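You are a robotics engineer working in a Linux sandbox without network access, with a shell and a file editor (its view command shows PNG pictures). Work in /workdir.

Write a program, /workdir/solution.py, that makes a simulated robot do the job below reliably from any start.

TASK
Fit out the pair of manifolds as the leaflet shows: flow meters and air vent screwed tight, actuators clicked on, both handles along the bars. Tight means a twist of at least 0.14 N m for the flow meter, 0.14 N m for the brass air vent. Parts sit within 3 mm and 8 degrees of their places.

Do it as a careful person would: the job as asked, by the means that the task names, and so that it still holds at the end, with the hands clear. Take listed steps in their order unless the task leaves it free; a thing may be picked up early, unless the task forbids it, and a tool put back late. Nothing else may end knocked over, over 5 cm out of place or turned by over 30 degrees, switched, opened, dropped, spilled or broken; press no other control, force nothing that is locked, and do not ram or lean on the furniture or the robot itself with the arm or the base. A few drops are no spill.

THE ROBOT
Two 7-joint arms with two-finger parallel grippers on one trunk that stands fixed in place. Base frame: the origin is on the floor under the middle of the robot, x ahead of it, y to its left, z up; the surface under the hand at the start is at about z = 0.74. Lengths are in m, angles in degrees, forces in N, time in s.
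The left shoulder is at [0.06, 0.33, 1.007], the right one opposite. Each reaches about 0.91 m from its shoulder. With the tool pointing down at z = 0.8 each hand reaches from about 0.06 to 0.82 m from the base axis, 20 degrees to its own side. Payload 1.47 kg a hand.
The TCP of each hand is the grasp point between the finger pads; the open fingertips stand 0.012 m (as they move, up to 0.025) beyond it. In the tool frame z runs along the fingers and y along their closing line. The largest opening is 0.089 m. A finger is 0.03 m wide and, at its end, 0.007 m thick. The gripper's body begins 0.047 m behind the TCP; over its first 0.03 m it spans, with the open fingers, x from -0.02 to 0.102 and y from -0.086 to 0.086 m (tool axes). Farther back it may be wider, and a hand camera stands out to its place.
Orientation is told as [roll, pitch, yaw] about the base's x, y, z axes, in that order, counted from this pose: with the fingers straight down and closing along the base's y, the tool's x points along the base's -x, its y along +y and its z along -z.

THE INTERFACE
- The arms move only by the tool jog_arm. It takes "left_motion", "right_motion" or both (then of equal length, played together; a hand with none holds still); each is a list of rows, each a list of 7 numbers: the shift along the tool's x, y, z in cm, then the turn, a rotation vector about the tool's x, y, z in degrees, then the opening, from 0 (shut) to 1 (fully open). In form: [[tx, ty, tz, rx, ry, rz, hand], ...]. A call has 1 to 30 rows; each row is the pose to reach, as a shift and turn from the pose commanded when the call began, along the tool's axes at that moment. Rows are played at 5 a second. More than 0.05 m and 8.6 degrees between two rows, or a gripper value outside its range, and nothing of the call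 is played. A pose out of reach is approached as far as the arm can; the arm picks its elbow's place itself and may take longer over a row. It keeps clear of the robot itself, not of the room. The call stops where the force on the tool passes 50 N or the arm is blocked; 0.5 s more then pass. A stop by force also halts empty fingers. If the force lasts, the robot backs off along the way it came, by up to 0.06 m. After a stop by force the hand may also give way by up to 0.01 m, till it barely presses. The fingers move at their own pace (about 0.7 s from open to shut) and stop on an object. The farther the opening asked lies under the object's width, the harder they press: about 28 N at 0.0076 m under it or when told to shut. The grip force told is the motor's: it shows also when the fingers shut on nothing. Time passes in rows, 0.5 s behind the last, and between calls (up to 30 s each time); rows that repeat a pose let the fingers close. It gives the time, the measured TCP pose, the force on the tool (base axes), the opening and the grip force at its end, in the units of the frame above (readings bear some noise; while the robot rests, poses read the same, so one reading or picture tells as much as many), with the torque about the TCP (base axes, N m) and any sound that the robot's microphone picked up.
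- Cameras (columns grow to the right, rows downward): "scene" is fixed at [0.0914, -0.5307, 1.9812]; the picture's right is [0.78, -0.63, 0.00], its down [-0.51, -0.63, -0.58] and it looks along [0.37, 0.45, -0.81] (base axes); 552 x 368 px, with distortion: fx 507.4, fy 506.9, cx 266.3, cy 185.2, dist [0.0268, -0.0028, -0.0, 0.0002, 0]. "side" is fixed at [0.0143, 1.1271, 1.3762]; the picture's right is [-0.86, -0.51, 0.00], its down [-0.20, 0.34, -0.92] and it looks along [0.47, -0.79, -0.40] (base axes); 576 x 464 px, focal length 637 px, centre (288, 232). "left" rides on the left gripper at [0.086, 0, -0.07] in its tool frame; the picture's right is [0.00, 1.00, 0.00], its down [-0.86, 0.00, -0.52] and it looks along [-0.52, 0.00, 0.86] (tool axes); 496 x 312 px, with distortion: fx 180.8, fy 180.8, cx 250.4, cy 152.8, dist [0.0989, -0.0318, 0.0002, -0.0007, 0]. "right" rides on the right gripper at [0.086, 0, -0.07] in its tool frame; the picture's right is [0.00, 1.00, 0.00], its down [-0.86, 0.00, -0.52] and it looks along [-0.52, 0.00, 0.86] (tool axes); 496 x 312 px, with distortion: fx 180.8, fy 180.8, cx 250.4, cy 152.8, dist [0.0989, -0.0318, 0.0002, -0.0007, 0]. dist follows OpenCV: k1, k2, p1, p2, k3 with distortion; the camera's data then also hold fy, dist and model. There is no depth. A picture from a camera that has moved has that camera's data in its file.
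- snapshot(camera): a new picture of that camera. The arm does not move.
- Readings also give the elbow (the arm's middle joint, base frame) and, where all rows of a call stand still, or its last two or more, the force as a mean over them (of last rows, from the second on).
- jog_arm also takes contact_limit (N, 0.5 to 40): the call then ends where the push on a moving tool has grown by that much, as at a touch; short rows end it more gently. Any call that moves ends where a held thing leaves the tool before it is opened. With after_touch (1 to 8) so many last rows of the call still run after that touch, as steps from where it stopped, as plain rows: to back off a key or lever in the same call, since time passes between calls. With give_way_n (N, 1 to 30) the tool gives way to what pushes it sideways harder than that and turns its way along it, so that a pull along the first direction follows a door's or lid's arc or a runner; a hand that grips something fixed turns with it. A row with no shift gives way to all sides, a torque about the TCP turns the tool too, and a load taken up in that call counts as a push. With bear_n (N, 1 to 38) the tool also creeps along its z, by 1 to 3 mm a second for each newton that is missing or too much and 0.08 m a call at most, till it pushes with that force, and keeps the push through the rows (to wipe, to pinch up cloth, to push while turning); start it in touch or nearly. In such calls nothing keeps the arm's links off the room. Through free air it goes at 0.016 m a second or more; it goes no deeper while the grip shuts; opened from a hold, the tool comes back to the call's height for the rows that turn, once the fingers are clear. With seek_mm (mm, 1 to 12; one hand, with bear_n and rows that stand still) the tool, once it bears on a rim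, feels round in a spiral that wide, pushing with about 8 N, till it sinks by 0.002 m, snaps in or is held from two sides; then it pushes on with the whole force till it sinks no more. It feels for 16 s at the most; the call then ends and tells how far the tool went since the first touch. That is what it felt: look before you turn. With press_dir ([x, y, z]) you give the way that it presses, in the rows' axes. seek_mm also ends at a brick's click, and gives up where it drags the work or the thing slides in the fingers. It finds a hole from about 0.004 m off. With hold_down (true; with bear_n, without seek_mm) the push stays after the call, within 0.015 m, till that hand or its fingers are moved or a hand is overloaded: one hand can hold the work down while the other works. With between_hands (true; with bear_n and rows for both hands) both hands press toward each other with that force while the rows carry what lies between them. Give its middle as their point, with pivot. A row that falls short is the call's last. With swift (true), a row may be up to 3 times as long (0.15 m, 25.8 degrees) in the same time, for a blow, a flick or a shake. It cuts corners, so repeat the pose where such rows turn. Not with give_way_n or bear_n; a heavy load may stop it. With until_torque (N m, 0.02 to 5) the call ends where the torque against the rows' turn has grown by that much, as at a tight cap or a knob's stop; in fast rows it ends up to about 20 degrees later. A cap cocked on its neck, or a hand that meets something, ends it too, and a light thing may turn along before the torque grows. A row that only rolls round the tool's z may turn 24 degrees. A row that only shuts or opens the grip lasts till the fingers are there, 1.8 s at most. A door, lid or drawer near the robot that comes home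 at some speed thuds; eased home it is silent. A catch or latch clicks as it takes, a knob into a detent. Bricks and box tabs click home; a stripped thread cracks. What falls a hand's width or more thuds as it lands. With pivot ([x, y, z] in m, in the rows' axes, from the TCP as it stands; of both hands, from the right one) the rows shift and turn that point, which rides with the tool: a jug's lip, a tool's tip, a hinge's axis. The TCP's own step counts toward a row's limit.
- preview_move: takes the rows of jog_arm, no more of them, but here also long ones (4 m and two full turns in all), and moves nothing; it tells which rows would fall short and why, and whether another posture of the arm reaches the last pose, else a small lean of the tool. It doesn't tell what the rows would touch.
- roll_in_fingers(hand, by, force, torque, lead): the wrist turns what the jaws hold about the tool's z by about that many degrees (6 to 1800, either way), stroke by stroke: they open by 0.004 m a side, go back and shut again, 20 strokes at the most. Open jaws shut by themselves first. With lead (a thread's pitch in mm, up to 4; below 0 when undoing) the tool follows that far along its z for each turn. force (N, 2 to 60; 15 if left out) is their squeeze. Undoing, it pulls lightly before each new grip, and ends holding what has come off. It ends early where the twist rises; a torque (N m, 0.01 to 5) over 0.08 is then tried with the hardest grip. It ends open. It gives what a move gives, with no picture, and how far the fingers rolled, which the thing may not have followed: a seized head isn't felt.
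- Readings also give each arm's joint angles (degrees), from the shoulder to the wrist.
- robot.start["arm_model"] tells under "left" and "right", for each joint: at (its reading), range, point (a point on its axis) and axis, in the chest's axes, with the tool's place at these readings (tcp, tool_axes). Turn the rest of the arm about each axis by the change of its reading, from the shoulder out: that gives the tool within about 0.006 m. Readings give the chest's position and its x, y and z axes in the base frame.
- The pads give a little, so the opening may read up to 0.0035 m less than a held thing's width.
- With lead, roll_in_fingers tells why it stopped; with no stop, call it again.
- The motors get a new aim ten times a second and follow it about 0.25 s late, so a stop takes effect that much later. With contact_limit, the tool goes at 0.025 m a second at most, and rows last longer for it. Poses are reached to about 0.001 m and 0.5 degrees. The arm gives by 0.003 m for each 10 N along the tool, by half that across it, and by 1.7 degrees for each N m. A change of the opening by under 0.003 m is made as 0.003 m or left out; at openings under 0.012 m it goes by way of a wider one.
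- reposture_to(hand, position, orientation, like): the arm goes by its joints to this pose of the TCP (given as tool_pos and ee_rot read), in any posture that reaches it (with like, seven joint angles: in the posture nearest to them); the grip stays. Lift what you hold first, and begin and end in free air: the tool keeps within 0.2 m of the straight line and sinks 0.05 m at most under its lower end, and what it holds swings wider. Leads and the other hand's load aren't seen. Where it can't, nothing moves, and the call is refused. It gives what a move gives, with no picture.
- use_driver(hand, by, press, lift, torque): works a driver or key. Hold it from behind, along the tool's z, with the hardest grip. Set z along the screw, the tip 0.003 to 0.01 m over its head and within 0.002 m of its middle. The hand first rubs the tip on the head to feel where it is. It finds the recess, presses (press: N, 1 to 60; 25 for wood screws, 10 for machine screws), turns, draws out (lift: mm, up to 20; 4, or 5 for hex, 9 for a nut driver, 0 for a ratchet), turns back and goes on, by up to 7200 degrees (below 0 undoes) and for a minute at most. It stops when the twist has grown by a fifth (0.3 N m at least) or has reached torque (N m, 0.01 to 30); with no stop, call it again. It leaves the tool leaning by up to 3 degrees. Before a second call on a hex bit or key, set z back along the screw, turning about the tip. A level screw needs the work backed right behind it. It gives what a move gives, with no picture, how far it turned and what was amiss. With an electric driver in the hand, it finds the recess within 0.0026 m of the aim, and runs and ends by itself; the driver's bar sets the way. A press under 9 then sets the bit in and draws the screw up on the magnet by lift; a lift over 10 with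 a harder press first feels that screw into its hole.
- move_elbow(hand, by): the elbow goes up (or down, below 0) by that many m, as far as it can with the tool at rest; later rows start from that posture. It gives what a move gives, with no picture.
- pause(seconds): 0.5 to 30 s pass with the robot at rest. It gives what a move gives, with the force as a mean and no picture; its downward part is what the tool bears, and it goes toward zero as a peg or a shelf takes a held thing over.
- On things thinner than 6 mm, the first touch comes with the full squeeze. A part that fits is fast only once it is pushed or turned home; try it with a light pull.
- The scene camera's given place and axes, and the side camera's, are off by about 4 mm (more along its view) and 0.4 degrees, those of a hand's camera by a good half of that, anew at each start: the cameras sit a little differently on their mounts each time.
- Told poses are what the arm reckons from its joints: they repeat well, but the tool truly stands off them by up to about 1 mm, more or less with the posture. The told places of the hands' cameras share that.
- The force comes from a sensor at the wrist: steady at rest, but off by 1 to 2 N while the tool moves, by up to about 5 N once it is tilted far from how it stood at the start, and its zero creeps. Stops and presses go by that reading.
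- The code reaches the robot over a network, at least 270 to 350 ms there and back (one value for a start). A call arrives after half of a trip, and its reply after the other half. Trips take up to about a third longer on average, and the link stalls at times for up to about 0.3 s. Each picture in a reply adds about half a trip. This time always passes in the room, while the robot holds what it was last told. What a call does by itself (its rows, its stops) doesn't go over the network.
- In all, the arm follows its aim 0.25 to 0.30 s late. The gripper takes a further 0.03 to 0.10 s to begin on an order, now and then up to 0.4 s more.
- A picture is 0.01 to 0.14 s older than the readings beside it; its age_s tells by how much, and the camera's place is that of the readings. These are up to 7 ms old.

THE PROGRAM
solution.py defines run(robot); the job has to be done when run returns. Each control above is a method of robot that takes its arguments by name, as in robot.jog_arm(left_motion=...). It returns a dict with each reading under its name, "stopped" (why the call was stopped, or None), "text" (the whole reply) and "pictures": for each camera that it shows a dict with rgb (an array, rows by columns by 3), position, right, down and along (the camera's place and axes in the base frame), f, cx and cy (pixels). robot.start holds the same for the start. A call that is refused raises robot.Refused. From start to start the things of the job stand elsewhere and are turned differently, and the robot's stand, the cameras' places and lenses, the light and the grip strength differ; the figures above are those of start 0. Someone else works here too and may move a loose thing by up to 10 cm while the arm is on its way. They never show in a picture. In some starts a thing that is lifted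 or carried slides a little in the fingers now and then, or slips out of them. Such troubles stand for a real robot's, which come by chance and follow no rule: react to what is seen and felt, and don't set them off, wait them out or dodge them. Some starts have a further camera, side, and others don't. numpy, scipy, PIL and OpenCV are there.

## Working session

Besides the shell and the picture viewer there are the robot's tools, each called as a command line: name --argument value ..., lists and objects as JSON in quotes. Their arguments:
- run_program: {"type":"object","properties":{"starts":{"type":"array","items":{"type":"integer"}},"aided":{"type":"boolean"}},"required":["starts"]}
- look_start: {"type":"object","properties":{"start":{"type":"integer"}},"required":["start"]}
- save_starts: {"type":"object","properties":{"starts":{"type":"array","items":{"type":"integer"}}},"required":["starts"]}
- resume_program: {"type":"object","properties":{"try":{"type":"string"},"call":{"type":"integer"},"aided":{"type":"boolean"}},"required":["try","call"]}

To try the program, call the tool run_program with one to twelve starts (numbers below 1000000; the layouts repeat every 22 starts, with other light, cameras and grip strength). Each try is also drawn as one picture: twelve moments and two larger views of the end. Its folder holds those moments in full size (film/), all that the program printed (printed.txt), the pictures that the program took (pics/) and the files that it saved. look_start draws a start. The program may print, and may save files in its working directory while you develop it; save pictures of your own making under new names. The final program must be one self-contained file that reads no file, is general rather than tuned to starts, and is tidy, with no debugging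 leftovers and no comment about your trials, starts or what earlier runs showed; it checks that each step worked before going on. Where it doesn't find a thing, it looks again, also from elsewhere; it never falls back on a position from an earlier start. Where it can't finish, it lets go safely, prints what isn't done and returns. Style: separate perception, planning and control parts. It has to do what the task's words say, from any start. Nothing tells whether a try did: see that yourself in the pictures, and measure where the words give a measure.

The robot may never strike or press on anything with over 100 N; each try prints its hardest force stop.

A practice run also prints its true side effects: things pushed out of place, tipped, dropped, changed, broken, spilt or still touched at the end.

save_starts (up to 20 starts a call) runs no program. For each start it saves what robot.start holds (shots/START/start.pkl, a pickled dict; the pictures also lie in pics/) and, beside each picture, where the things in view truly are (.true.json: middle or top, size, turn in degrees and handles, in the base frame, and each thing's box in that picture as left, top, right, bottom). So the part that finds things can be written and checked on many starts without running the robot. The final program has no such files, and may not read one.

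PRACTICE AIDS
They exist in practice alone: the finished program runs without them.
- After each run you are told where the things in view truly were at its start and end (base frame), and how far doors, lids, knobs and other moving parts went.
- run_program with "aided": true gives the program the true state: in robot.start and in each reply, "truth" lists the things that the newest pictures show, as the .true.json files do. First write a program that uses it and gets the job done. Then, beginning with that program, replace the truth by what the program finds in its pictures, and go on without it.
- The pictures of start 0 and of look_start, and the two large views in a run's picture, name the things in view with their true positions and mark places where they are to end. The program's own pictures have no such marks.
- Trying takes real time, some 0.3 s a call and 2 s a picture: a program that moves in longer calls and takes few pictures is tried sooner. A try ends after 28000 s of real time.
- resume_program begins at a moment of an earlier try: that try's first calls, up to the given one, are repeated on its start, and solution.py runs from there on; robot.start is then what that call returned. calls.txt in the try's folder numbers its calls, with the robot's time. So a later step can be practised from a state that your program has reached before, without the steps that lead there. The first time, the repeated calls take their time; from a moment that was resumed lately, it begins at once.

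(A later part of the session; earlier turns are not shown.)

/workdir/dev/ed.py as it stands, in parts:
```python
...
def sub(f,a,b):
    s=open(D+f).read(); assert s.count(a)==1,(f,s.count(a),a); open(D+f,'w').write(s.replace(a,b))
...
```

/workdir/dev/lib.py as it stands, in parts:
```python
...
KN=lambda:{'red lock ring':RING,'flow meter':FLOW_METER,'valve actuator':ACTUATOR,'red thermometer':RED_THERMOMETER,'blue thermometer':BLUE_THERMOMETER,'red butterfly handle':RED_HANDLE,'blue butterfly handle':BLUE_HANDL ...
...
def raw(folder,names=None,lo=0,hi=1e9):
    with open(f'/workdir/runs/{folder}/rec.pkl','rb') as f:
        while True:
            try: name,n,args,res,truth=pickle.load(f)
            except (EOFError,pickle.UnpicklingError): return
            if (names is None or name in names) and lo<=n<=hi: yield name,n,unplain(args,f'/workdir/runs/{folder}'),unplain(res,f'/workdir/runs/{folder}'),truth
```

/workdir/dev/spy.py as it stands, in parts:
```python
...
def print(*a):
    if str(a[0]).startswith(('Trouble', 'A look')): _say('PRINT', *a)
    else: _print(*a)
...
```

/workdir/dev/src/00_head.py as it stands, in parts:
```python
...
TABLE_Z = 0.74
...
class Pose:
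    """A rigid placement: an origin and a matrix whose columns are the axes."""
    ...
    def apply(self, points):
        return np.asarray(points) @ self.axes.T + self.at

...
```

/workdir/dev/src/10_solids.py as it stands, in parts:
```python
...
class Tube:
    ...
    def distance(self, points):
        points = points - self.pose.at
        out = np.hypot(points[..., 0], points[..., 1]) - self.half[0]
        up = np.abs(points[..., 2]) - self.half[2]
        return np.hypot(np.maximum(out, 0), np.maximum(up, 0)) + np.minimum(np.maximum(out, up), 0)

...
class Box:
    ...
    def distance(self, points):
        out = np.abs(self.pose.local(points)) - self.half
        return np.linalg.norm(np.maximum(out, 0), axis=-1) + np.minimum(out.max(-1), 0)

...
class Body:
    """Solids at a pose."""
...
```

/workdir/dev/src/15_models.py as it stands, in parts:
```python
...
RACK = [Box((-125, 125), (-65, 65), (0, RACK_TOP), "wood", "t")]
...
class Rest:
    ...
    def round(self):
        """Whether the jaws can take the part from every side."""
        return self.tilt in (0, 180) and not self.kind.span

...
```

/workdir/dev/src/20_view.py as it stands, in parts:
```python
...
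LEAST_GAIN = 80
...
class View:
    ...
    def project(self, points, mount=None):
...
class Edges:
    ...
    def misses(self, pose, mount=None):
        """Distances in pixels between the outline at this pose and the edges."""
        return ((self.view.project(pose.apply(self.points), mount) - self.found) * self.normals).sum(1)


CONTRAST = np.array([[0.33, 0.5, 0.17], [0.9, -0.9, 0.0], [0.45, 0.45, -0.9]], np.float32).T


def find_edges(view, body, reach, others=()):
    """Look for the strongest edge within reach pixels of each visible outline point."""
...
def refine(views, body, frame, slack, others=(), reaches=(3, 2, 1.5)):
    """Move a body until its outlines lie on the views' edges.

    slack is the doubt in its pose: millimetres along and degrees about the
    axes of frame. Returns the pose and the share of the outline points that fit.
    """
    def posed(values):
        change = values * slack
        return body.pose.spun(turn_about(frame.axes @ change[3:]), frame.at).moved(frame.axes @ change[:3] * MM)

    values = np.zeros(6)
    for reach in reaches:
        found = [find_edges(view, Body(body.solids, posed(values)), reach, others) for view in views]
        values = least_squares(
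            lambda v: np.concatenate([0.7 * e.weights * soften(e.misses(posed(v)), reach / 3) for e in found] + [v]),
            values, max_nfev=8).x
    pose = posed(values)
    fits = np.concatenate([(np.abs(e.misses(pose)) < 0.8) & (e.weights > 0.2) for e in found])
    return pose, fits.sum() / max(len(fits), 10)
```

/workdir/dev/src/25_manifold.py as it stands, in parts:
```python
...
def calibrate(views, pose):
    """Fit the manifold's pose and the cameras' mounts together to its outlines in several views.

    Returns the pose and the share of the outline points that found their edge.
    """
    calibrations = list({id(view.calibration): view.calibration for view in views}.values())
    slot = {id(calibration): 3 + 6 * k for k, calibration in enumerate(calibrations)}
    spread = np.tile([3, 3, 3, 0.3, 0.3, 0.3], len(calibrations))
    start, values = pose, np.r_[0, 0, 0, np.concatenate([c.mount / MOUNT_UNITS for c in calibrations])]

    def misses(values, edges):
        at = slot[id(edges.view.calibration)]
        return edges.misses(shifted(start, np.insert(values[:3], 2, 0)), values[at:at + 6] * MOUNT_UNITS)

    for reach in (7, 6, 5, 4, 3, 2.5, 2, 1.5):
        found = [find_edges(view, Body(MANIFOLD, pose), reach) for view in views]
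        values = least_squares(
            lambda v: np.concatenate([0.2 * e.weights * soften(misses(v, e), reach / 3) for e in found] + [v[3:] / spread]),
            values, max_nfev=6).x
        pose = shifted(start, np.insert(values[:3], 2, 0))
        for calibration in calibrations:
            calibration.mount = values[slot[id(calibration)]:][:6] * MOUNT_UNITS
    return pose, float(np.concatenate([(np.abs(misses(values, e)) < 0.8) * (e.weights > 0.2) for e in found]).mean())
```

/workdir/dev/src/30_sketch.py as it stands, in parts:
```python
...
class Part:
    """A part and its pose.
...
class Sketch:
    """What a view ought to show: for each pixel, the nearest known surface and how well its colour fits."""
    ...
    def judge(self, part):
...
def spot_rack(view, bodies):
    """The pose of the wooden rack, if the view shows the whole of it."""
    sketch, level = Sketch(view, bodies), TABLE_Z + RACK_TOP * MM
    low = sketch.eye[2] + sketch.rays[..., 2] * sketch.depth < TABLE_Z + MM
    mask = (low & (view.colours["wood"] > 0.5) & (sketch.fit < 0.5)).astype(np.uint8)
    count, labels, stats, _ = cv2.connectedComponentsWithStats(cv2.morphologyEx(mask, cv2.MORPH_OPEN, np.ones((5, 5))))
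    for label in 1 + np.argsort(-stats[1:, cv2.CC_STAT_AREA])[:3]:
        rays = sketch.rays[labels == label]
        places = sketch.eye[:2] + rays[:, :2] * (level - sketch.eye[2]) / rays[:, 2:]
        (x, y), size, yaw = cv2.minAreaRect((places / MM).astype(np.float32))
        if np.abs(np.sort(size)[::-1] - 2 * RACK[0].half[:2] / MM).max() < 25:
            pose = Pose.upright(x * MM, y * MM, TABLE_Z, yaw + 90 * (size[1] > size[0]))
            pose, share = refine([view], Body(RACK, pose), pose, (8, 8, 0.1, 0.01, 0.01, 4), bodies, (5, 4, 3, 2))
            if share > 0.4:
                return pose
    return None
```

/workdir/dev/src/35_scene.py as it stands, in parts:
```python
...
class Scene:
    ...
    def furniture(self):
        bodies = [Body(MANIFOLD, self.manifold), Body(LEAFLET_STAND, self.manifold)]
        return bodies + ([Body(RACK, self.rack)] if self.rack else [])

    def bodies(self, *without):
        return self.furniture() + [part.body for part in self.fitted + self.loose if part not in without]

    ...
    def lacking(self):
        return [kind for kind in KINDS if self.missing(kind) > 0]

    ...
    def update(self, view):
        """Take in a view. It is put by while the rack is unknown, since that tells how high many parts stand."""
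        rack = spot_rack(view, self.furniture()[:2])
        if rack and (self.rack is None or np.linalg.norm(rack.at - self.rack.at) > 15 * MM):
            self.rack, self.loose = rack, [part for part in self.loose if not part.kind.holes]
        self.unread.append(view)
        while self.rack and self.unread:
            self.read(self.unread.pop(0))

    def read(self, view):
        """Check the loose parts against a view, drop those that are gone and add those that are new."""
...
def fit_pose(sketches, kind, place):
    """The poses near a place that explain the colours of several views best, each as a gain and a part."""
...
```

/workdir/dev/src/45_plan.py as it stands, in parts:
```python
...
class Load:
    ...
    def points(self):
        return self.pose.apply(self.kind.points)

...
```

```bash
cd /workdir; cat dev/lib.py dev/spy.py dev/e_drop.py dev/build.py dev/ed.py; cat /tmp/r6.py; cat /tmp/u3.py
```

```text
import sys,pickle,glob,time,os
exec(''.join(open(f).read() for f in sorted(glob.glob('/workdir/dev/src/*.py'))))
def tool_of(r,h): return Pose(np.array(r[h+'_tool_pos']),Rotation.from_euler('xyz',r[h+'_ee_rot'],degrees=True).as_matrix()@TOOL_DOWN)
def survey(start):
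    data,o=pickle.load(open(glob.glob(f'/workdir/runs/01[23]_start{start}/survey.pkl')[0],'rb'))
    C={'left':Calibration(),'right':Calibration()}
    V={'left':[],'right':[]}; truth={}
    for h,p,r in data:
        V[h].append(View(p,0.0887,C[h]))
        for t in r['truth']: truth[(t['name'],tuple(t['centre']))]=t
    for h in V: C[h].table=table_colour(V[h][:1])
    f=f'/tmp/cal{start}.pkl'; M=None
    if os.path.exists(f):
        at,ax,C['left'].mount,C['right'].mount=pickle.load(open(f,'rb')); M=Pose(at,ax)
    return V,list(truth.values()),M
def draw(v,bodies,sc=3,all_edges=False,col=(0,255,0)):
    im=cv2.resize((255*(v.image/255)**0.75).astype(np.uint8)[...,::-1],None,fx=sc,fy=sc,interpolation=cv2.INTER_CUBIC)
    for b in bodies:
        if all_edges:
            import copy
            S=[copy.copy(s) for s in b.solids]
            for s in S: s.edges='tsb' if isinstance(s,Tube) else 'a'
            b=Body(S,b.pose)
        p,_=b.outline(v.eye,max(0.001,2*v.pixel_size(b.pose.at))); p=b.pose.apply(p); p=p[v.inside(v.project(p))]
        for q in (v.project(p)+0.5)*sc-0.5: cv2.circle(im,(int(round(q[0])),int(round(q[1]))),1,col,-1)
    return im
KN=lambda:{'red lock ring':RING,'flow meter':FLOW_METER,'valve actuator':ACTUATOR,'red thermometer':RED_THERMOMETER,'blue thermometer':BLUE_THERMOMETER,'red butterfly handle':RED_HANDLE,'blue butterfly handle':BLUE_HANDLE}
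def true_parts(T):
    K=KN()
    P=[(K[t['name']],Pose.upright(*t['centre'][:2],t['foot_top_z'][0],t['yaw'])) for t in T if t['name'] in K]
    b=np.array([t['centre'] for t in T if t['name']=='blue thermometer'][0]); r=np.array([t['centre'] for t in T if t['name']=='red thermometer'][0])
    fm=np.mean([t['centre'] for t in T if t['name']=='flow meter'],0)
    RP=Pose.upright(*((b+r)/2)[:2],TABLE_Z,bearing((b+r)/2-fm))
    P.append((VENT,RP@Pose.upright(0.07,0,0.0105)))
    return P,RP@Pose.upright(-0.035,0,0)
def crop(v,point,half,bodies=(),size=300,all_edges=False):
    c=v.project(point); r=half/v.pixel_size(point); sc=size/(2*r)
    A=np.array([[sc,0,size/2-sc*c[0]],[0,sc,size/2-sc*c[1]]])
    im=cv2.warpAffine((255*(v.image/255)**0.75).astype(np.uint8)[...,::-1],A,(size,size),flags=cv2.INTER_CUBIC)
    import copy
    for b in bodies:
        if all_edges:
            S=[copy.copy(s) for s in b.solids]
            for s in S: s.edges=('tsbi' if s.bore else 'tsb') if isinstance(s,Tube) else 'a'
            b=Body(S,b.pose)
        p,_=b.outline(v.eye,0.002); p=b.pose.apply(p)
        for q in v.project(p)*sc+A[:,2]: cv2.circle(im,(int(round(q[0])),int(round(q[1]))),1,(0,255,0),-1)
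    return im
def sheet(ims,cols,name='v/a.png'):
    ims=list(ims)
    while len(ims)%cols: ims.append(np.zeros_like(ims[0]))
    cv2.imwrite(name,np.vstack([np.hstack(ims[i:i+cols]) for i in range(0,len(ims),cols)]))
exec(open('/workdir/dev/plain.py').read())
def records(folder,names=None):
    folder=f'/workdir/runs/{folder}'
    with open(folder+'/rec.pkl','rb') as f:
        while True:
            try: name,n,args,res,truth=pickle.load(f)
            except (EOFError,pickle.UnpicklingError): return
            if names is None or name in names: yield name,n,unplain(args,folder),unplain(res,folder),truth
def raw(folder,names=None,lo=0,hi=1e9):
    with open(f'/workdir/runs/{folder}/rec.pkl','rb') as f:
        while True:
            try: name,n,args,res,truth=pickle.load(f)
            except (EOFError,pickle.UnpicklingError): return
            if (names is None or name in names) and lo<=n<=hi: yield name,n,unplain(args,f'/workdir/runs/{folder}'),unplain(res,f'/workdir/runs/{folder}'),truth
_S = {'n': RESUME['n'] if RESUME else 0, 't': 0, 'truth': [], 'depth': 0, 'job': None, 'real': _time.time()}
_log = open('log.txt', 'w', buffering=1); _rec = open('rec.pkl', 'wb')
_print = print
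def _say(*a): _print(' ' * _S['depth'] + ' '.join(str(x) for x in a), file=_log)
def print(*a):
    if str(a[0]).startswith(('Trouble', 'A look')): _say('PRINT', *a)
    else: _print(*a)
def _mm(v, d=1): return '[' + ' '.join(f'{x*1000:.{d}f}' for x in np.ravel(v)) + ']'
def _att(p):
    s, h = swing_and_heading(p.axes); return f'h{h:.0f} l{np.linalg.norm(s):.0f}'
_call = Link.call
def _spy_call(self, control, **kw):
    try: r = _call(self, control, **kw)
    except Mishap as e: _say('REFUSED', control, e); raise
    _S['n'] += 1; _S['t'] = self.readings['time']
    if control == 'snapshot':
        _S['truth'] = r.get('truth', []); _say(f"#{_S['n']} snapshot {kw['camera']}"); return r
    h = kw.get('hand') or ('left' if 'left_motion' in kw else 'right'); L = self.readings
    rows = kw.get(h + '_motion', [])
    ex = [l for l in r['text'].split('\n') if not l.startswith(('left_', 'right_', 'chest', 'time', 'stops so far')) and 'joints allow' not in l]
    ex = ' | '.join(ex).split('; the commanded')[0].replace('the force on the tool changed by as much as was asked', 'TOUCH').replace('the torque grew by the amount asked', 'TORQUE')
    T = Pose(np.array(L[h + '_tool_pos']), Rotation.from_euler('xyz', L[h + '_ee_rot'], degrees=True).as_matrix() @ TOOL_DOWN)
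    _say(f"#{_S['n']} t{L['time']:.0f} {h[0]} {control[:3]}{len(rows)}", *[f'{k[:3]}={v}' for k, v in kw.items() if k in ('contact_limit', 'until_torque', 'bear_n')], _mm(T.at), _att(T),
         'F', L[h + '_ft_force'], 'Tz', L[h + '_wrist_torque'][2], f"o{L[h + '_opening']*1000:.1f}", 'J' + ','.join(f'{q:.0f}' for q in L[h + '_joint angles']) if control != 'jog_arm' or len(rows) > 5 else '', ex[:200])
    return r
Link.call = _spy_call
_vinit = View.__init__
def _spy_view(self, picture, opening, calibration):
    _vinit(self, picture, opening, calibration)
    self._pic = {k: v for k, v in picture.items() if k != 'rgb'}; self._opening = opening
View.__init__ = _spy_view
_look = Arm.look
def _spy_look(self):
    v = _look(self); v._file = f"{_S['n']:03d}_{self.hand}.png"; return v
Arm.look = _spy_look
_TN = {'lock ring': 'red lock ring', 'actuator': 'valve actuator', 'red handle': 'red butterfly handle', 'blue handle': 'blue butterfly handle'}
def _true(kind, pose):
    ts = [t for t in _S['truth'] if t['name'] == _TN.get(kind.name, kind.name)]
    if not ts: return f'tilt ?/{pose.tilt:.0f}'
    mid = pose.apply([0, 0, kind.points[:, 2].max() / 2])
    t = min(ts, key=lambda t: np.linalg.norm(t['centre'] - mid))
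    return f"true-est {_mm([*(t['centre'] - mid)[:2], t['foot_top_z'][0] - pose.apply(kind.points)[:, 2].min()])} tilt {t['tilt']}/{pose.tilt:.1f} yaw {t['yaw']:.0f}/{pose.yaw:.0f}"
_refine = refine
def refine(*a, **k):
    r = _refine(*a, **k); _S['share'] = r[1]; return r
def _record(name, describe, owner=None):
    f = getattr(owner, name) if owner else globals()[name]
    def g(*a, **k):
        before = plain(a); t = _time.process_time(); r = f(*a, **k)
        _pk.dump((name, _S['n'], before, plain(r), _S['truth']), _rec); _rec.flush()
        _say('*', name, describe(r, *a), f'({_time.process_time() - t:.1f}s)')
        return r
    if owner: setattr(owner, name, g)
    else: globals()[name] = g
def _d(a, b): return f'd{_mm(b.at - a.at, 2)} r{np.round(turn_vector(b.axes @ a.axes.T), 1)}'
_record('sight_resting', lambda r, v, p, o: f"{p.kind.name} {_d(p.pose, r) if r else None} sh{_S['share']:.2f} {_true(p.kind, r or p.pose)}")
_record('sight_slot', lambda r, v, s, sl, *c: f"{_d(s.manifold @ sl.place, r @ sl.place)} sh{_S['share']:.2f}")
_record('sight_fitted', lambda r, v, p, o: f"{r and _mm(r.at - p.pose.at)} dial {r and wrap(r.yaw - p.pose.yaw):.3} {_true(p.kind, p.pose)}" if r else f"None {_true(p.kind, p.pose)}")
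_record('sight_height', lambda r, v, b, s, o: f"{r and _d(b.pose, r)} {_true([k for k in KINDS if k.solids is b.solids][0], b.pose)}")
_record('calibrate', lambda r, V, p: f"{_mm(r[0].at)} yaw {r[0].yaw:.2f} sh{r[1]:.2f} mount {np.round(V[-1].calibration.mount / MOUNT_UNITS, 2)}")
_strays = lambda s, looks: ' '.join(f'<{p.kind.name} {_mm(p.centre, 0)}{" unsettled" * (not p.settled)} {_true(p.kind, p.pose)}>' for p in s.loose if p.stray and p.seen in looks)
_record('update', lambda r, s, v: f"missing { {k.name: s.missing(k) for k in KINDS if s.missing(k)} } " + _strays(s, [s.looks]), Scene)
_record('leads', lambda r, s, v: ' '.join(_mm(p, 0) for p in r), Scene)
_record('locate', lambda r, s, V, p: f"{_mm(p, 0)} missing {len(s.lacking())} " + _strays(s, [0, s.looks]), Scene)
def _trace(owner, name, describe=lambda *a: '', result=None):
    f = getattr(owner, name)
    def g(self, *a, **k):
        if not result: _say('>', name, describe(*a))
        if name == 'fetch' and not a[1]: return None
        _S['depth'] += 1; t = _time.process_time()
        try: r = f(self, *a, **k)
        except Mishap as e: _say('!', name, e); raise
        finally: _S['depth'] -= 1
        if result: _say('*', name, result(r), f'({_time.process_time() - t:.1f}s)')
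        return r
    setattr(owner, name, g)
for _n in ('take', 'seat', 'screw', 'click', 'park', 'set_down', 'search'): _trace(Job, _n)
_trace(Arm, 'snug')
_seated = Arm.excess
def _spy_seated(self, rest):
    e = round((self.tool.apply(self.load.pose.at)[2] - rest.at[2]) * 1000, 1)
    if e != _S.get('excess'): _say('* excess', e)
    _S['excess'] = e; return _seated(self, rest)
Arm.excess = _spy_seated
for _n in ('work_in', 'lift_off'): _trace(Arm, _n)
_trace(Planner, 'fetch', result=lambda f: f and f"{f.hand} {f.part.kind.name} {_mm(f.part.pose.at)} tilt{f.part.pose.tilt:.0f} lean{f.grip.lean} spin{f.grip.spin} rise{f.grip.rise*1000:.0f} shift{f.grip.shift*1000:.0f} back{f.back*1000:.0f}" + ' ROUGH' * bool(f.grip.doubt) + ' STAGE' * (f.slot is None))
_trace(Planner, 'berthing', result=lambda r: r[0] and f"{_mm(r[0].at, 0)} {_att(r[0])}") if 0 else None
_trace(Planner, 'stance', result=lambda r: f"{r[0]} {_att(r[1])} sweep{r[2]}")
_fill = Job.fill
def _spy_fill(self, slot):
    _say(f"===== {slot.name} n{_S['n']} t{_S['t']:.0f} real{_time.time() - _S['real']:.0f}")
    st = {'model': {k: _S['start'][k] for k in ('arm_model', 'chest position', 'chest axes')}, 'n': _S['n'], 'scene': plain(self.scene), 'busy': self.busy,
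          'slots': [(s.done, self.scene.fitted.index(s.part) if s.part else None) for s in self.slots],
          'arms': {h: (a.calibration.mount, a.calibration.table, a.width, None) for h, a in self.arms.items()}}
    _pk.dump(st, open(f"state_{_S['n']}.pkl", 'wb'))
    return _fill(self, slot)
Job.fill = _spy_fill
if RESUME:
    def _restore(self):
        self.scene = unplain(RESUME['scene']); self.busy = RESUME['busy']
        for s, (done, k) in zip(self.slots, RESUME['slots']): s.done, s.part = done, None if k is None else self.scene.fitted[k]
        for h, (m, t, w, l) in RESUME['arms'].items():
            a = self.arms[h]; a.calibration.mount, a.calibration.table, a.width, a.load = m, t, w, unplain(l)
        self.planner = Planner(self.scene, {h: a.reach for h, a in self.arms.items()})
    Job.find_manifold = _restore
    _linit = Link.__init__
    def _spy_linit(self, robot):
        _linit(self, robot); self.readings.update(RESUME['model'])
        if 'left_tool_pos' not in self.readings: self.readings.update(robot.pause(seconds=0.5)); _S['n'] += 1
    Link.__init__ = _spy_linit
if ONLY:
    _leaflet = leaflet
    _work = Job.work
    def _spy_work(self):
        fm = self.find_manifold
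        def g(): fm(); self.slots = [s for s in self.slots if any(o in s.name for o in ONLY)]
        self.find_manifold = g; return _work(self)
    Job.work = _spy_work
_run = run
def run(robot):
    _S['start'] = RESUME['model'] if RESUME else robot.start
    try: _run(robot)
    finally: print(f"calls {_S['n']} sim {_S['t']:.0f} s real {_time.time() - _S['real']:.0f} s cpu {_time.process_time():.0f} s")

# practice experiment: open the fingers somewhere on the way to a slot
_insert = Job.insert; _dropped = set(); _play = Arm.play; _D = {'left': None}
def _drop_insert(self, arm, slot):
    rng = np.random.default_rng(int(abs(arm.aim.at[0]) * 1e7) % 1000003)
    if slot.name not in _dropped and rng.uniform() < 0.5:
        goal = (self.scene.manifold @ slot.place).at
        _D['left'] = rng.uniform(0.0, 1.0) ** 1.5 * np.linalg.norm((goal - arm.aim.at)[:2])
    _dropped.add(slot.name)
    try: return _insert(self, arm, slot)
    finally: _D['left'] = None
def _drop_play(self, poses, widths=None, **options):
    if _D['left'] is not None and self.load:
        gone = np.cumsum(np.linalg.norm(np.diff([p.at[:2] for p in [self.aim, *poses]], axis=0), axis=1))
        if gone[-1] > _D['left']:
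            k = int((gone > _D['left']).argmax()); load, self.load, _D['left'] = self.load, None, None
            poses = poses[:k + 3]; _play(self, poses, [0] * k + [load.width + PLAY] * (len(poses) - k)); _play(self, [self.aim] * 2)
            _say('DROP', load.kind.name, _mm(poses[k].apply(load.pose.at), 0))
            raise Lost(load.kind, self.tool.apply(load.pose.at), 'was dropped for practice')
        _D['left'] -= gone[-1]
    return _play(self, poses, widths, **options)
Job.insert, Arm.play = _drop_insert, _drop_play
"""build.py final | dev [state.pkl] [only=a,b] [extra=file]"""
import sys,glob,base64
src=''.join(open(f).read() for f in sorted(glob.glob('/workdir/dev/src/*.py')))
if sys.argv[1]!='final':
    st=[a for a in sys.argv[2:] if a.endswith('.pkl')]; only=[a[5:].split(',') for a in sys.argv[2:] if a.startswith('only=')]
    src+=open('/workdir/dev/plain.py').read()
    src+='import base64\nRESUME = '+(f'_pk.loads(base64.b64decode({base64.b64encode(open(st[0],"rb").read())!r}))' if st else 'None')+f'\nONLY = {only[0] if only else None}\n'
    src+=open('/workdir/dev/spy.py').read()
    for a in sys.argv[2:]:
        if a.startswith('extra='): src+=open(a[6:]).read()
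open('/workdir/solution.py','w').write(src); compile(src,'solution.py','exec'); print(len(src.split('\n')),'lines')
D='/workdir/dev/src/'
def sub(f,a,b):
    s=open(D+f).read(); assert s.count(a)==1,(f,s.count(a),a); open(D+f,'w').write(s.replace(a,b))
def between(f,a,b,new):
    s=open(D+f).read(); assert s.count(a)==1,(f,s.count(a),a); i=s.index(a); j=s.index(b,i) if b else len(s); open(D+f,'w').write(s[:i]+new+s[j:])
exec(open('/workdir/dev/lib.py').read())
ims=[]
for run,hi in [('028_start26',13),('028_start24',346),('028_start23',637)]:
  with open(f'runs/{run}/rec.pkl','rb') as f:
    got=None
    while True:
        try: name,n,args,res,T=pickle.load(f)
        except EOFError: break
        if name=='update' and n<=hi: got=args
  S,v=unplain(got,f'runs/{run}'); R=spot_rack(v,S.furniture()[:2]); print(run,R.at)
  ims.append(draw(v,[Body(RACK,R)],sc=1)); ims.append(cv2.cvtColor((v.colours['wood']*255).astype(np.uint8),cv2.COLOR_GRAY2BGR))
sheet(ims,2)
exec(open('/workdir/dev/lib.py').read())
K=KN()
def report(S,T):
    out=[]; T=[t for t in T if t['name'] in K]
    for p in S.loose:
        if p.kind is VENT: continue
        mid=p.pose.apply([0,0,p.kind.points[:,2].max()/2]); ts=[t for t in T if K[t['name']] is p.kind]
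        t=min(ts,key=lambda t:np.linalg.norm(t['centre']-mid)) if ts else None
        e=np.r_[(t['centre']-mid)[:2],t['foot_top_z'][0]-p.pose.apply(p.kind.points)[:,2].min()]*1000 if t else np.full(3,99.)
        if np.abs(e).max()>3 or abs(t['tilt']-p.pose.tilt)>15: out.append((p.kind.name,np.round(e,1).tolist(),round(p.pose.tilt),round(p.range,2)))
    return out
if __name__=='__main__':
  for run in sorted(glob.glob('/workdir/runs/023*')):
    run=run.split('/')[-1]; S=None; T={}; t0=time.process_time()
    for i,(name,n,a,r,tr) in enumerate(records(run,['update'])):
        if i>=6: break
        if S is None: S=Scene(a[0].manifold)
        for t in tr: T[(t['name'],tuple(np.round(t['centre'],3)))]=t
        S.update(a[1])
    print(run,{k.name:S.missing(k) for k in KINDS if S.missing(k)},report(S,T.values()),'%.1fs'%(time.process_time()-t0))
```

```bash
cd /workdir; cat > /tmp/k1.py <<'EOF'
exec(open('/workdir/dev/lib.py').read())
def sides(view,pose,bodies):
    e=find_edges(view,Body(RACK,pose),1.5,bodies); ok=(np.abs(e.misses(pose))<0.8)&(e.weights>0.2)
    out=[]
    for ax in (0,1):
        for s in (-1,1):
            m=e.points[:,ax]*s>RACK[0].half[ax]-1e-4
            out.append((int((m&ok).sum()),int(m.sum())))
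    return out
for run in sys.argv[1:]:
    rows=[]
    for name,n,a,r,T in raw(run,['update']):
        S,v=a; B=S.furniture()[:2]
        R=spot_rack(v,B)
        if R is not None: rows.append((n,R,sides(v,R,B),np.linalg.norm(R.at-v.eye)))
    ref=np.median([r[1].at for r in rows],0)
    print(run,len(rows),np.round(ref*1000))
    for n,R,s,d in rows:
        e=np.linalg.norm(R.at-ref)*1000
        if e>2 or min(x[0] for x in s)<12 or n<25: print('  ',n,'%.1f'%e,s,'%.2f'%d)
EOF
export OMP_NUM_THREADS=1; (python /tmp/k1.py 028_start23 028_start24 028_start25 027_start22 027_start27 027_start36 027_start40 027_start42 > /tmp/k1a.txt 2>&1 &  python /tmp/k1.py 028_start26 028_start28 028_start29 027_start44 027_start45 027_start46 027_start47 027_start48 > /tmp/k1b.txt 2>&1; wait); cat /tmp/k1a.txt /tmp/k1b.txt | cut -c1-120
```

```text
028_start23 11 [ 708. -332.  740.]
   12 0.1 [(19, 26), (25, 30), (51, 51), (58, 58)] 0.31
   109 0.7 [(14, 19), (7, 7), (56, 56), (61, 75)] 0.23
   122 1.5 [(0, 5), (22, 22), (33, 43), (22, 24)] 0.41
   132 12.3 [(1, 33), (0, 0), (50, 52), (67, 73)] 0.22
   296 0.0 [(4, 8), (27, 27), (50, 52), (52, 52)] 0.34
   306 0.5 [(3, 17), (33, 33), (69, 71), (24, 32)] 0.25
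   602 18.5 [(8, 22), (0, 0), (30, 32), (26, 29)] 0.42
   1220 1.0 [(0, 9), (39, 39), (76, 76), (56, 61)] 0.24
028_start24 22 [ 645. -300.  740.]
   12 0.4 [(22, 29), (29, 29), (55, 56), (55, 56)] 0.32
   14 0.3 [(29, 29), (12, 15), (55, 55), (55, 56)] 0.32
   240 16.5 [(24, 27), (4, 20), (46, 53), (5, 38)] 0.34
   558 0.7 [(29, 29), (2, 2), (55, 55), (55, 56)] 0.32
   596 10.1 [(24, 24), (0, 5), (2, 38), (33, 38)] 0.39
   852 10.4 [(24, 24), (2, 6), (5, 38), (36, 38)] 0.39
   854 0.7 [(29, 29), (8, 8), (55, 55), (55, 56)] 0.32
   1046 0.4 [(11, 11), (29, 29), (56, 56), (37, 38)] 0.32
   1058 2.1 [(0, 4), (25, 25), (8, 12), (48, 48)] 0.37
028_start25 62 [ 629. -286.  740.]
   12 0.5 [(24, 28), (28, 28), (55, 55), (55, 55)] 0.33
   14 0.7 [(29, 29), (21, 29), (57, 57), (57, 57)] 0.31
   206 1.0 [(2, 19), (33, 40), (60, 60), (68, 73)] 0.23
   363 0.3 [(19, 19), (0, 0), (77, 77), (56, 56)] 0.22
   423 10.4 [(24, 24), (8, 14), (3, 44), (25, 40)] 0.38
   625 10.1 [(18, 20), (20, 26), (7, 29), (27, 41)] 0.36
   657 0.7 [(24, 24), (8, 14), (40, 41), (39, 39)] 0.39
   778 0.5 [(7, 10), (28, 28), (55, 55), (55, 55)] 0.33
   790 1.5 [(24, 24), (0, 9), (43, 47), (7, 7)] 0.38
   883 2.0 [(24, 24), (24, 24), (44, 46), (38, 38)] 0.39
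   905 9.5 [(19, 20), (17, 26), (7, 50), (25, 26)] 0.36
   933 1.7 [(1, 1), (0, 0), (42, 42), (19, 33)] 0.41
   1060 10.8 [(19, 21), (20, 26), (7, 29), (25, 41)] 0.36
   1083 10.0 [(24, 24), (9, 14), (2, 44), (28, 40)] 0.38
   1218 0.5 [(5, 10), (28, 28), (55, 55), (55, 55)] 0.33
   1231 1.1 [(24, 24), (0, 9), (42, 47), (7, 7)] 0.38
   1341 10.6 [(22, 23), (19, 24), (8, 47), (24, 34)] 0.38
   1354 9.7 [(20, 20), (21, 26), (4, 50), (22, 25)] 0.36
   1372 1.4 [(1, 1), (0, 0), (42, 42), (21, 33)] 0.41
   2608 6.5 [(19, 42), (19, 31), (8, 49), (41, 63)] 0.22
   2665 1.1 [(22, 22), (8, 8), (42, 42), (17, 24)] 0.42
   2701 16.9 [(21, 21), (0, 0), (35, 56), (1, 34)] 0.29
   2710 8.8 [(13, 15), (18, 22), (3, 40), (32, 41)] 0.35
   2783 0.6 [(4, 4), (23, 23), (37, 37), (44, 45)] 0.40
   2847 17.4 [(19, 19), (1, 5), (32, 54), (0, 35)] 0.29
   2883 9.9 [(24, 24), (13, 13), (2, 44), (27, 40)] 0.38
   2922 1.1 [(22, 22), (8, 8), (41, 42), (20, 24)] 0.42
   2950 0.7 [(8, 8), (25, 25), (49, 49), (49, 49)] 0.37
   3006 1.3 [(24, 24), (1, 1), (40, 40), (39, 39)] 0.38
   3034 1.2 [(6, 6), (23, 23), (37, 37), (43, 44)] 0.40
   3107 7.3 [(5, 23), (28, 28), (0, 66), (51, 64)] 0.22
027_start22 6 [ 635. -299.  740.]
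   12 0.2 [(28, 28), (3, 6), (55, 55), (52, 52)] 0.33
   14 0.5 [(22, 29), (29, 29), (56, 56), (56, 56)] 0.32
   35 2.0 [(4, 5), (38, 38), (74, 74), (45, 45)] 0.23
   178 0.7 [(0, 0), (14, 19), (77, 77), (53, 56)] 0.22
027_start27 7 [ 644. -274.  740.]
   12 0.8 [(28, 28), (21, 28), (32, 32), (55, 55)] 0.33
   14 0.8 [(14, 21), (29, 29), (54, 54), (56, 56)] 0.32
   34 0.7 [(0, 7), (37, 37), (71, 73), (47, 47)] 0.22
027_start36 55 [ 595. -232.  740.]
   12 0.6 [(25, 26), (0, 0), (12, 12), (47, 47)] 0.35
   14 0.5 [(25, 29), (19, 22), (49, 52), (57, 57)] 0.31
   189 0.6 [(0, 0), (27, 29), (59, 64), (50, 54)] 0.23
   334 0.5 [(35, 35), (9, 15), (38, 38), (48, 48)] 0.27
   675 15.9 [(0, 27), (5, 19), (12, 15), (49, 52)] 0.34
   679 11.3 [(0, 0), (0, 24), (25, 27), (38, 40)] 0.39
   688 16.0 [(0, 27), (3, 14), (12, 15), (48, 51)] 0.34
   694 11.9 [(0, 0), (0, 24), (25, 27), (38, 40)] 0.39
   698 1.5 [(22, 22), (10, 19), (49, 49), (51, 51)] 0.35
   725 12.1 [(23, 23), (20, 22), (3, 44), (36, 45)] 0.39
   731 0.5 [(20, 20), (0, 0), (25, 29), (5, 5)] 0.42
   735 0.5 [(9, 9), (16, 16), (47, 47), (29, 32)] 0.35
   765 0.3 [(25, 25), (0, 6), (30, 33), (39, 51)] 0.35
   773 0.8 [(27, 27), (8, 9), (52, 53), (53, 53)] 0.34
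   827 16.4 [(0, 27), (4, 17), (12, 15), (48, 51)] 0.34
   831 12.1 [(0, 0), (0, 24), (25, 27), (37, 40)] 0.39
   862 0.4 [(9, 9), (17, 17), (48, 48), (31, 33)] 0.35
   872 0.6 [(20, 20), (0, 0), (26, 29), (5, 6)] 0.42
   902 0.6 [(27, 27), (9, 9), (53, 53), (53, 53)] 0.34
   908 0.3 [(25, 25), (2, 6), (30, 33), (40, 51)] 0.35
   922 16.0 [(0, 27), (5, 20), (11, 14), (48, 52)] 0.34
   928 12.8 [(0, 0), (0, 24), (25, 27), (38, 40)] 0.39
   968 0.2 [(3, 3), (30, 30), (38, 38), (58, 58)] 0.31
   972 0.3 [(3, 3), (30, 30), (39, 39), (58, 58)] 0.31
   974 0.7 [(41, 41), (0, 28), (79, 79), (50, 52)] 0.23
027_start40 5 [ 561. -398.  740.]
   14 0.7 [(21, 28), (24, 26), (49, 55), (35, 37)] 0.33
   48 0.6 [(5, 5), (20, 20), (53, 53), (72, 76)] 0.22
027_start42 7 [ 570. -301.  740.]
   14 1.3 [(24, 30), (21, 30), (58, 58), (58, 58)] 0.31
   34 6.3 [(0, 0), (7, 43), (73, 81), (28, 39)] 0.21
   611 0.8 [(40, 40), (9, 37), (78, 78), (34, 40)] 0.23
028_start26 10 [ 600. -325.  740.]
   12 9.4 [(0, 28), (0, 1), (52, 54), (43, 45)] 0.33
   14 0.1 [(23, 30), (29, 30), (58, 58), (58, 58)] 0.31
   52 0.3 [(8, 8), (23, 23), (45, 45), (29, 35)] 0.40
   285 0.6 [(9, 9), (23, 23), (45, 45), (29, 35)] 0.40
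   374 0.1 [(9, 9), (16, 18), (55, 55), (71, 73)] 0.24
   851 0.5 [(8, 8), (23, 23), (45, 45), (34, 35)] 0.40
028_start28 10 [ 591. -346.  740.]
   12 0.1 [(10, 14), (27, 28), (53, 53), (46, 46)] 0.34
   14 0.7 [(16, 22), (24, 30), (56, 59), (59, 59)] 0.31
   36 0.7 [(6, 24), (29, 40), (78, 80), (71, 71)] 0.22
   49 0.3 [(7, 10), (28, 28), (53, 55), (48, 55)] 0.33
   139 0.5 [(25, 28), (2, 26), (45, 64), (28, 67)] 0.23
   211 0.5 [(10, 25), (28, 41), (58, 58), (57, 60)] 0.22
   397 1.0 [(8, 8), (37, 37), (71, 71), (60, 61)] 0.25
028_start29 11 [ 721. -319.  740.]
   13 1.5 [(20, 29), (26, 29), (56, 57), (57, 57)] 0.31
   181 1.2 [(11, 20), (30, 41), (75, 76), (51, 51)] 0.23
   204 2.0 [(17, 17), (1, 31), (46, 60), (21, 47)] 0.30
   310 1.3 [(9, 9), (19, 26), (50, 51), (44, 46)] 0.35
   450 0.7 [(7, 7), (28, 28), (24, 24), (50, 51)] 0.34
   452 1.4 [(7, 13), (27, 27), (53, 53), (37, 38)] 0.34
   862 0.7 [(1, 27), (34, 34), (48, 50), (70, 70)] 0.23
027_start44 7 [ 636. -300.  740.]
   13 0.3 [(27, 28), (10, 14), (55, 55), (53, 53)] 0.33
   15 0.5 [(22, 29), (29, 29), (56, 56), (56, 56)] 0.32
   35 0.3 [(11, 11), (32, 36), (69, 71), (50, 50)] 0.23
   665 0.8 [(39, 40), (6, 21), (72, 77), (61, 62)] 0.23
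027_start45 6 [ 707. -333.  740.]
   12 1.3 [(20, 27), (25, 30), (53, 53), (58, 58)] 0.31
   111 0.5 [(15, 19), (5, 5), (56, 56), (62, 75)] 0.23
   253 8.6 [(0, 27), (0, 0), (68, 70), (76, 78)] 0.21
027_start46 6 [ 645. -301.  740.]
   12 0.4 [(0, 0), (28, 28), (55, 55), (52, 52)] 0.33
   14 0.3 [(28, 28), (21, 28), (55, 55), (55, 55)] 0.32
   184 0.4 [(10, 19), (0, 0), (49, 54), (77, 77)] 0.23
027_start47 7 [ 630. -287.  740.]
   12 0.5 [(24, 28), (28, 28), (55, 55), (54, 55)] 0.33
   14 1.1 [(29, 30), (22, 30), (56, 57), (57, 57)] 0.31
   34 0.3 [(39, 39), (0, 25), (51, 52), (70, 71)] 0.23
   104 0.2 [(15, 20), (0, 0), (56, 56), (74, 77)] 0.22
   607 7.5 [(25, 42), (15, 29), (5, 51), (48, 64)] 0.22
027_start48 7 [ 599. -325.  740.]
   12 0.5 [(27, 27), (3, 3), (53, 53), (45, 45)] 0.34
   14 0.5 [(23, 30), (29, 30), (58, 58), (58, 58)] 0.31
   107 0.4 [(8, 8), (19, 21), (72, 73), (78, 78)] 0.22
   250 0.1 [(4, 25), (25, 25), (72, 72), (58, 61)] 0.22
```

```bash
cd /workdir; python - <<'EOF'
exec(open('dev/ed.py').read())
sub('30_sketch.py','''            pose, share = refine([view], Body(RACK, pose), pose, (8, 8, 0.1, 0.01, 0.01, 4), bodies, (5, 4, 3, 2))
            if share > 0.4:
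                return pose
''','''            pose, _ = refine([view], Body(RACK, pose), pose, (8, 8, 0.1, 0.01, 0.01, 4), bodies, (5, 4, 3, 2))
            edges = find_edges(view, Body(RACK, pose), 1.5, bodies)
            places = edges.points[edges.fits(pose), :2] / RACK[0].half[:2]
            if (np.c_[places, -places] > 0.999).sum(0).min() >= 12:
                return pose
''')
sub('30_sketch.py','''if the view shows the whole of it."""''','''if the view shows all four of its sides."""''')
sub('30_sketch.py','count, labels, stats, _ = cv2.connectedComponentsWithStats(cv2','_, labels, stats, _ = cv2.connectedComponentsWithStats(cv2')
sub('20_view.py','''        return ((self.view.project(pose.apply(self.points), mount) - self.found) * self.normals).sum(1)
''','''        return ((self.view.project(pose.apply(self.points), mount) - self.found) * self.normals).sum(1)

    def fits(self, pose):
        """Which outline points lie on a clear edge at this pose."""
        return (np.abs(self.misses(pose)) < 0.8) & (self.weights > 0.2)
''')
sub('20_view.py','''fits = np.concatenate([(np.abs(e.misses(pose)) < 0.8) & (e.weights > 0.2) for e in found])''','''fits = np.concatenate([edges.fits(pose) for edges in found])''')
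sub('25_manifold.py','''float(np.concatenate([(np.abs(misses(values, e)) < 0.8) * (e.weights > 0.2) for e in found]).mean())''','''float(np.concatenate([edges.fits(pose) for edges in found]).mean())''')
sub('35_scene.py','[part for part in self.loose if not part.kind.holes]','[part for part in self.loose if part.stray or not part.kind.holes]')
EOF
cat > /tmp/k2.py <<'EOF'
exec(open('/workdir/dev/lib.py').read())
K=KN(); out=[]
for run in sys.argv[2:]:
    for name,n,a,r,T in raw(run,['locate']):
        S,V,place=a; others=S.bodies()
        sk=[Sketch(v,others) for v in V]; opts=[]
        for kind in S.lacking():
            for gain,guess in fit_pose(sk,kind,place):
                if gain>LEAST_GAIN*len(V):
                    pose,share=refine(V,guess.body,Pose(guess.centre),(2,2,2,6,6,6),others)
                    P=Part(kind,pose); ts=[t for t in T if K.get(t['name']) is kind]
                    err=min([np.linalg.norm(np.array(t['centre'])-P.centre) for t in ts],default=-0.001)*1000
                    pts=pose.apply(kind.points)
                    d=np.min([b.distance(pts) for b in others],0)
                    M=[s.judge(P) for s in sk]
                    opts.append(dict(kind=kind.name,share=share,gain=gain,err=err,centre=P.centre,tilt=pose.tilt,settled=P.settled,d=d,low=pts[:,2].min()-TABLE_Z,
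                       nov=[m.novelty for m in M],agr=[m.agreement for m in M],shown=[m.shown for m in M],spill=[m.spill for m in M],g=[m.gain for m in M],at=pose.at,axes=pose.axes))
        out.append((run,n,place,opts))
        pickle.dump(out,open(sys.argv[1],'wb'))
EOF
export OMP_NUM_THREADS=1; grep -c "\* locate" runs/028*/log.txt runs/027*/log.txt;  (timeout 570 python /tmp/k2.py /tmp/k2a.pkl 028_start23 028_start24 028_start26 > /tmp/k2a.txt 2>&1 & timeout 570 python /tmp/k2.py /tmp/k2b.pkl 028_start28 028_start29 028_start25 > /tmp/k2b.txt 2>&1; wait); cat /tmp/k2?.txt
```

```text
runs/028_start23/log.txt:51
runs/028_start24/log.txt:116
runs/028_start25/log.txt:295
runs/028_start26/log.txt:36
runs/028_start28/log.txt:13
runs/028_start29/log.txt:19
runs/027_start22/log.txt:0
runs/027_start27/log.txt:0
runs/027_start36/log.txt:0
runs/027_start40/log.txt:0
runs/027_start42/log.txt:0
runs/027_start44/log.txt:0
runs/027_start45/log.txt:0
runs/027_start46/log.txt:0
runs/027_start47/log.txt:0
runs/027_start48/log.txt:0
```

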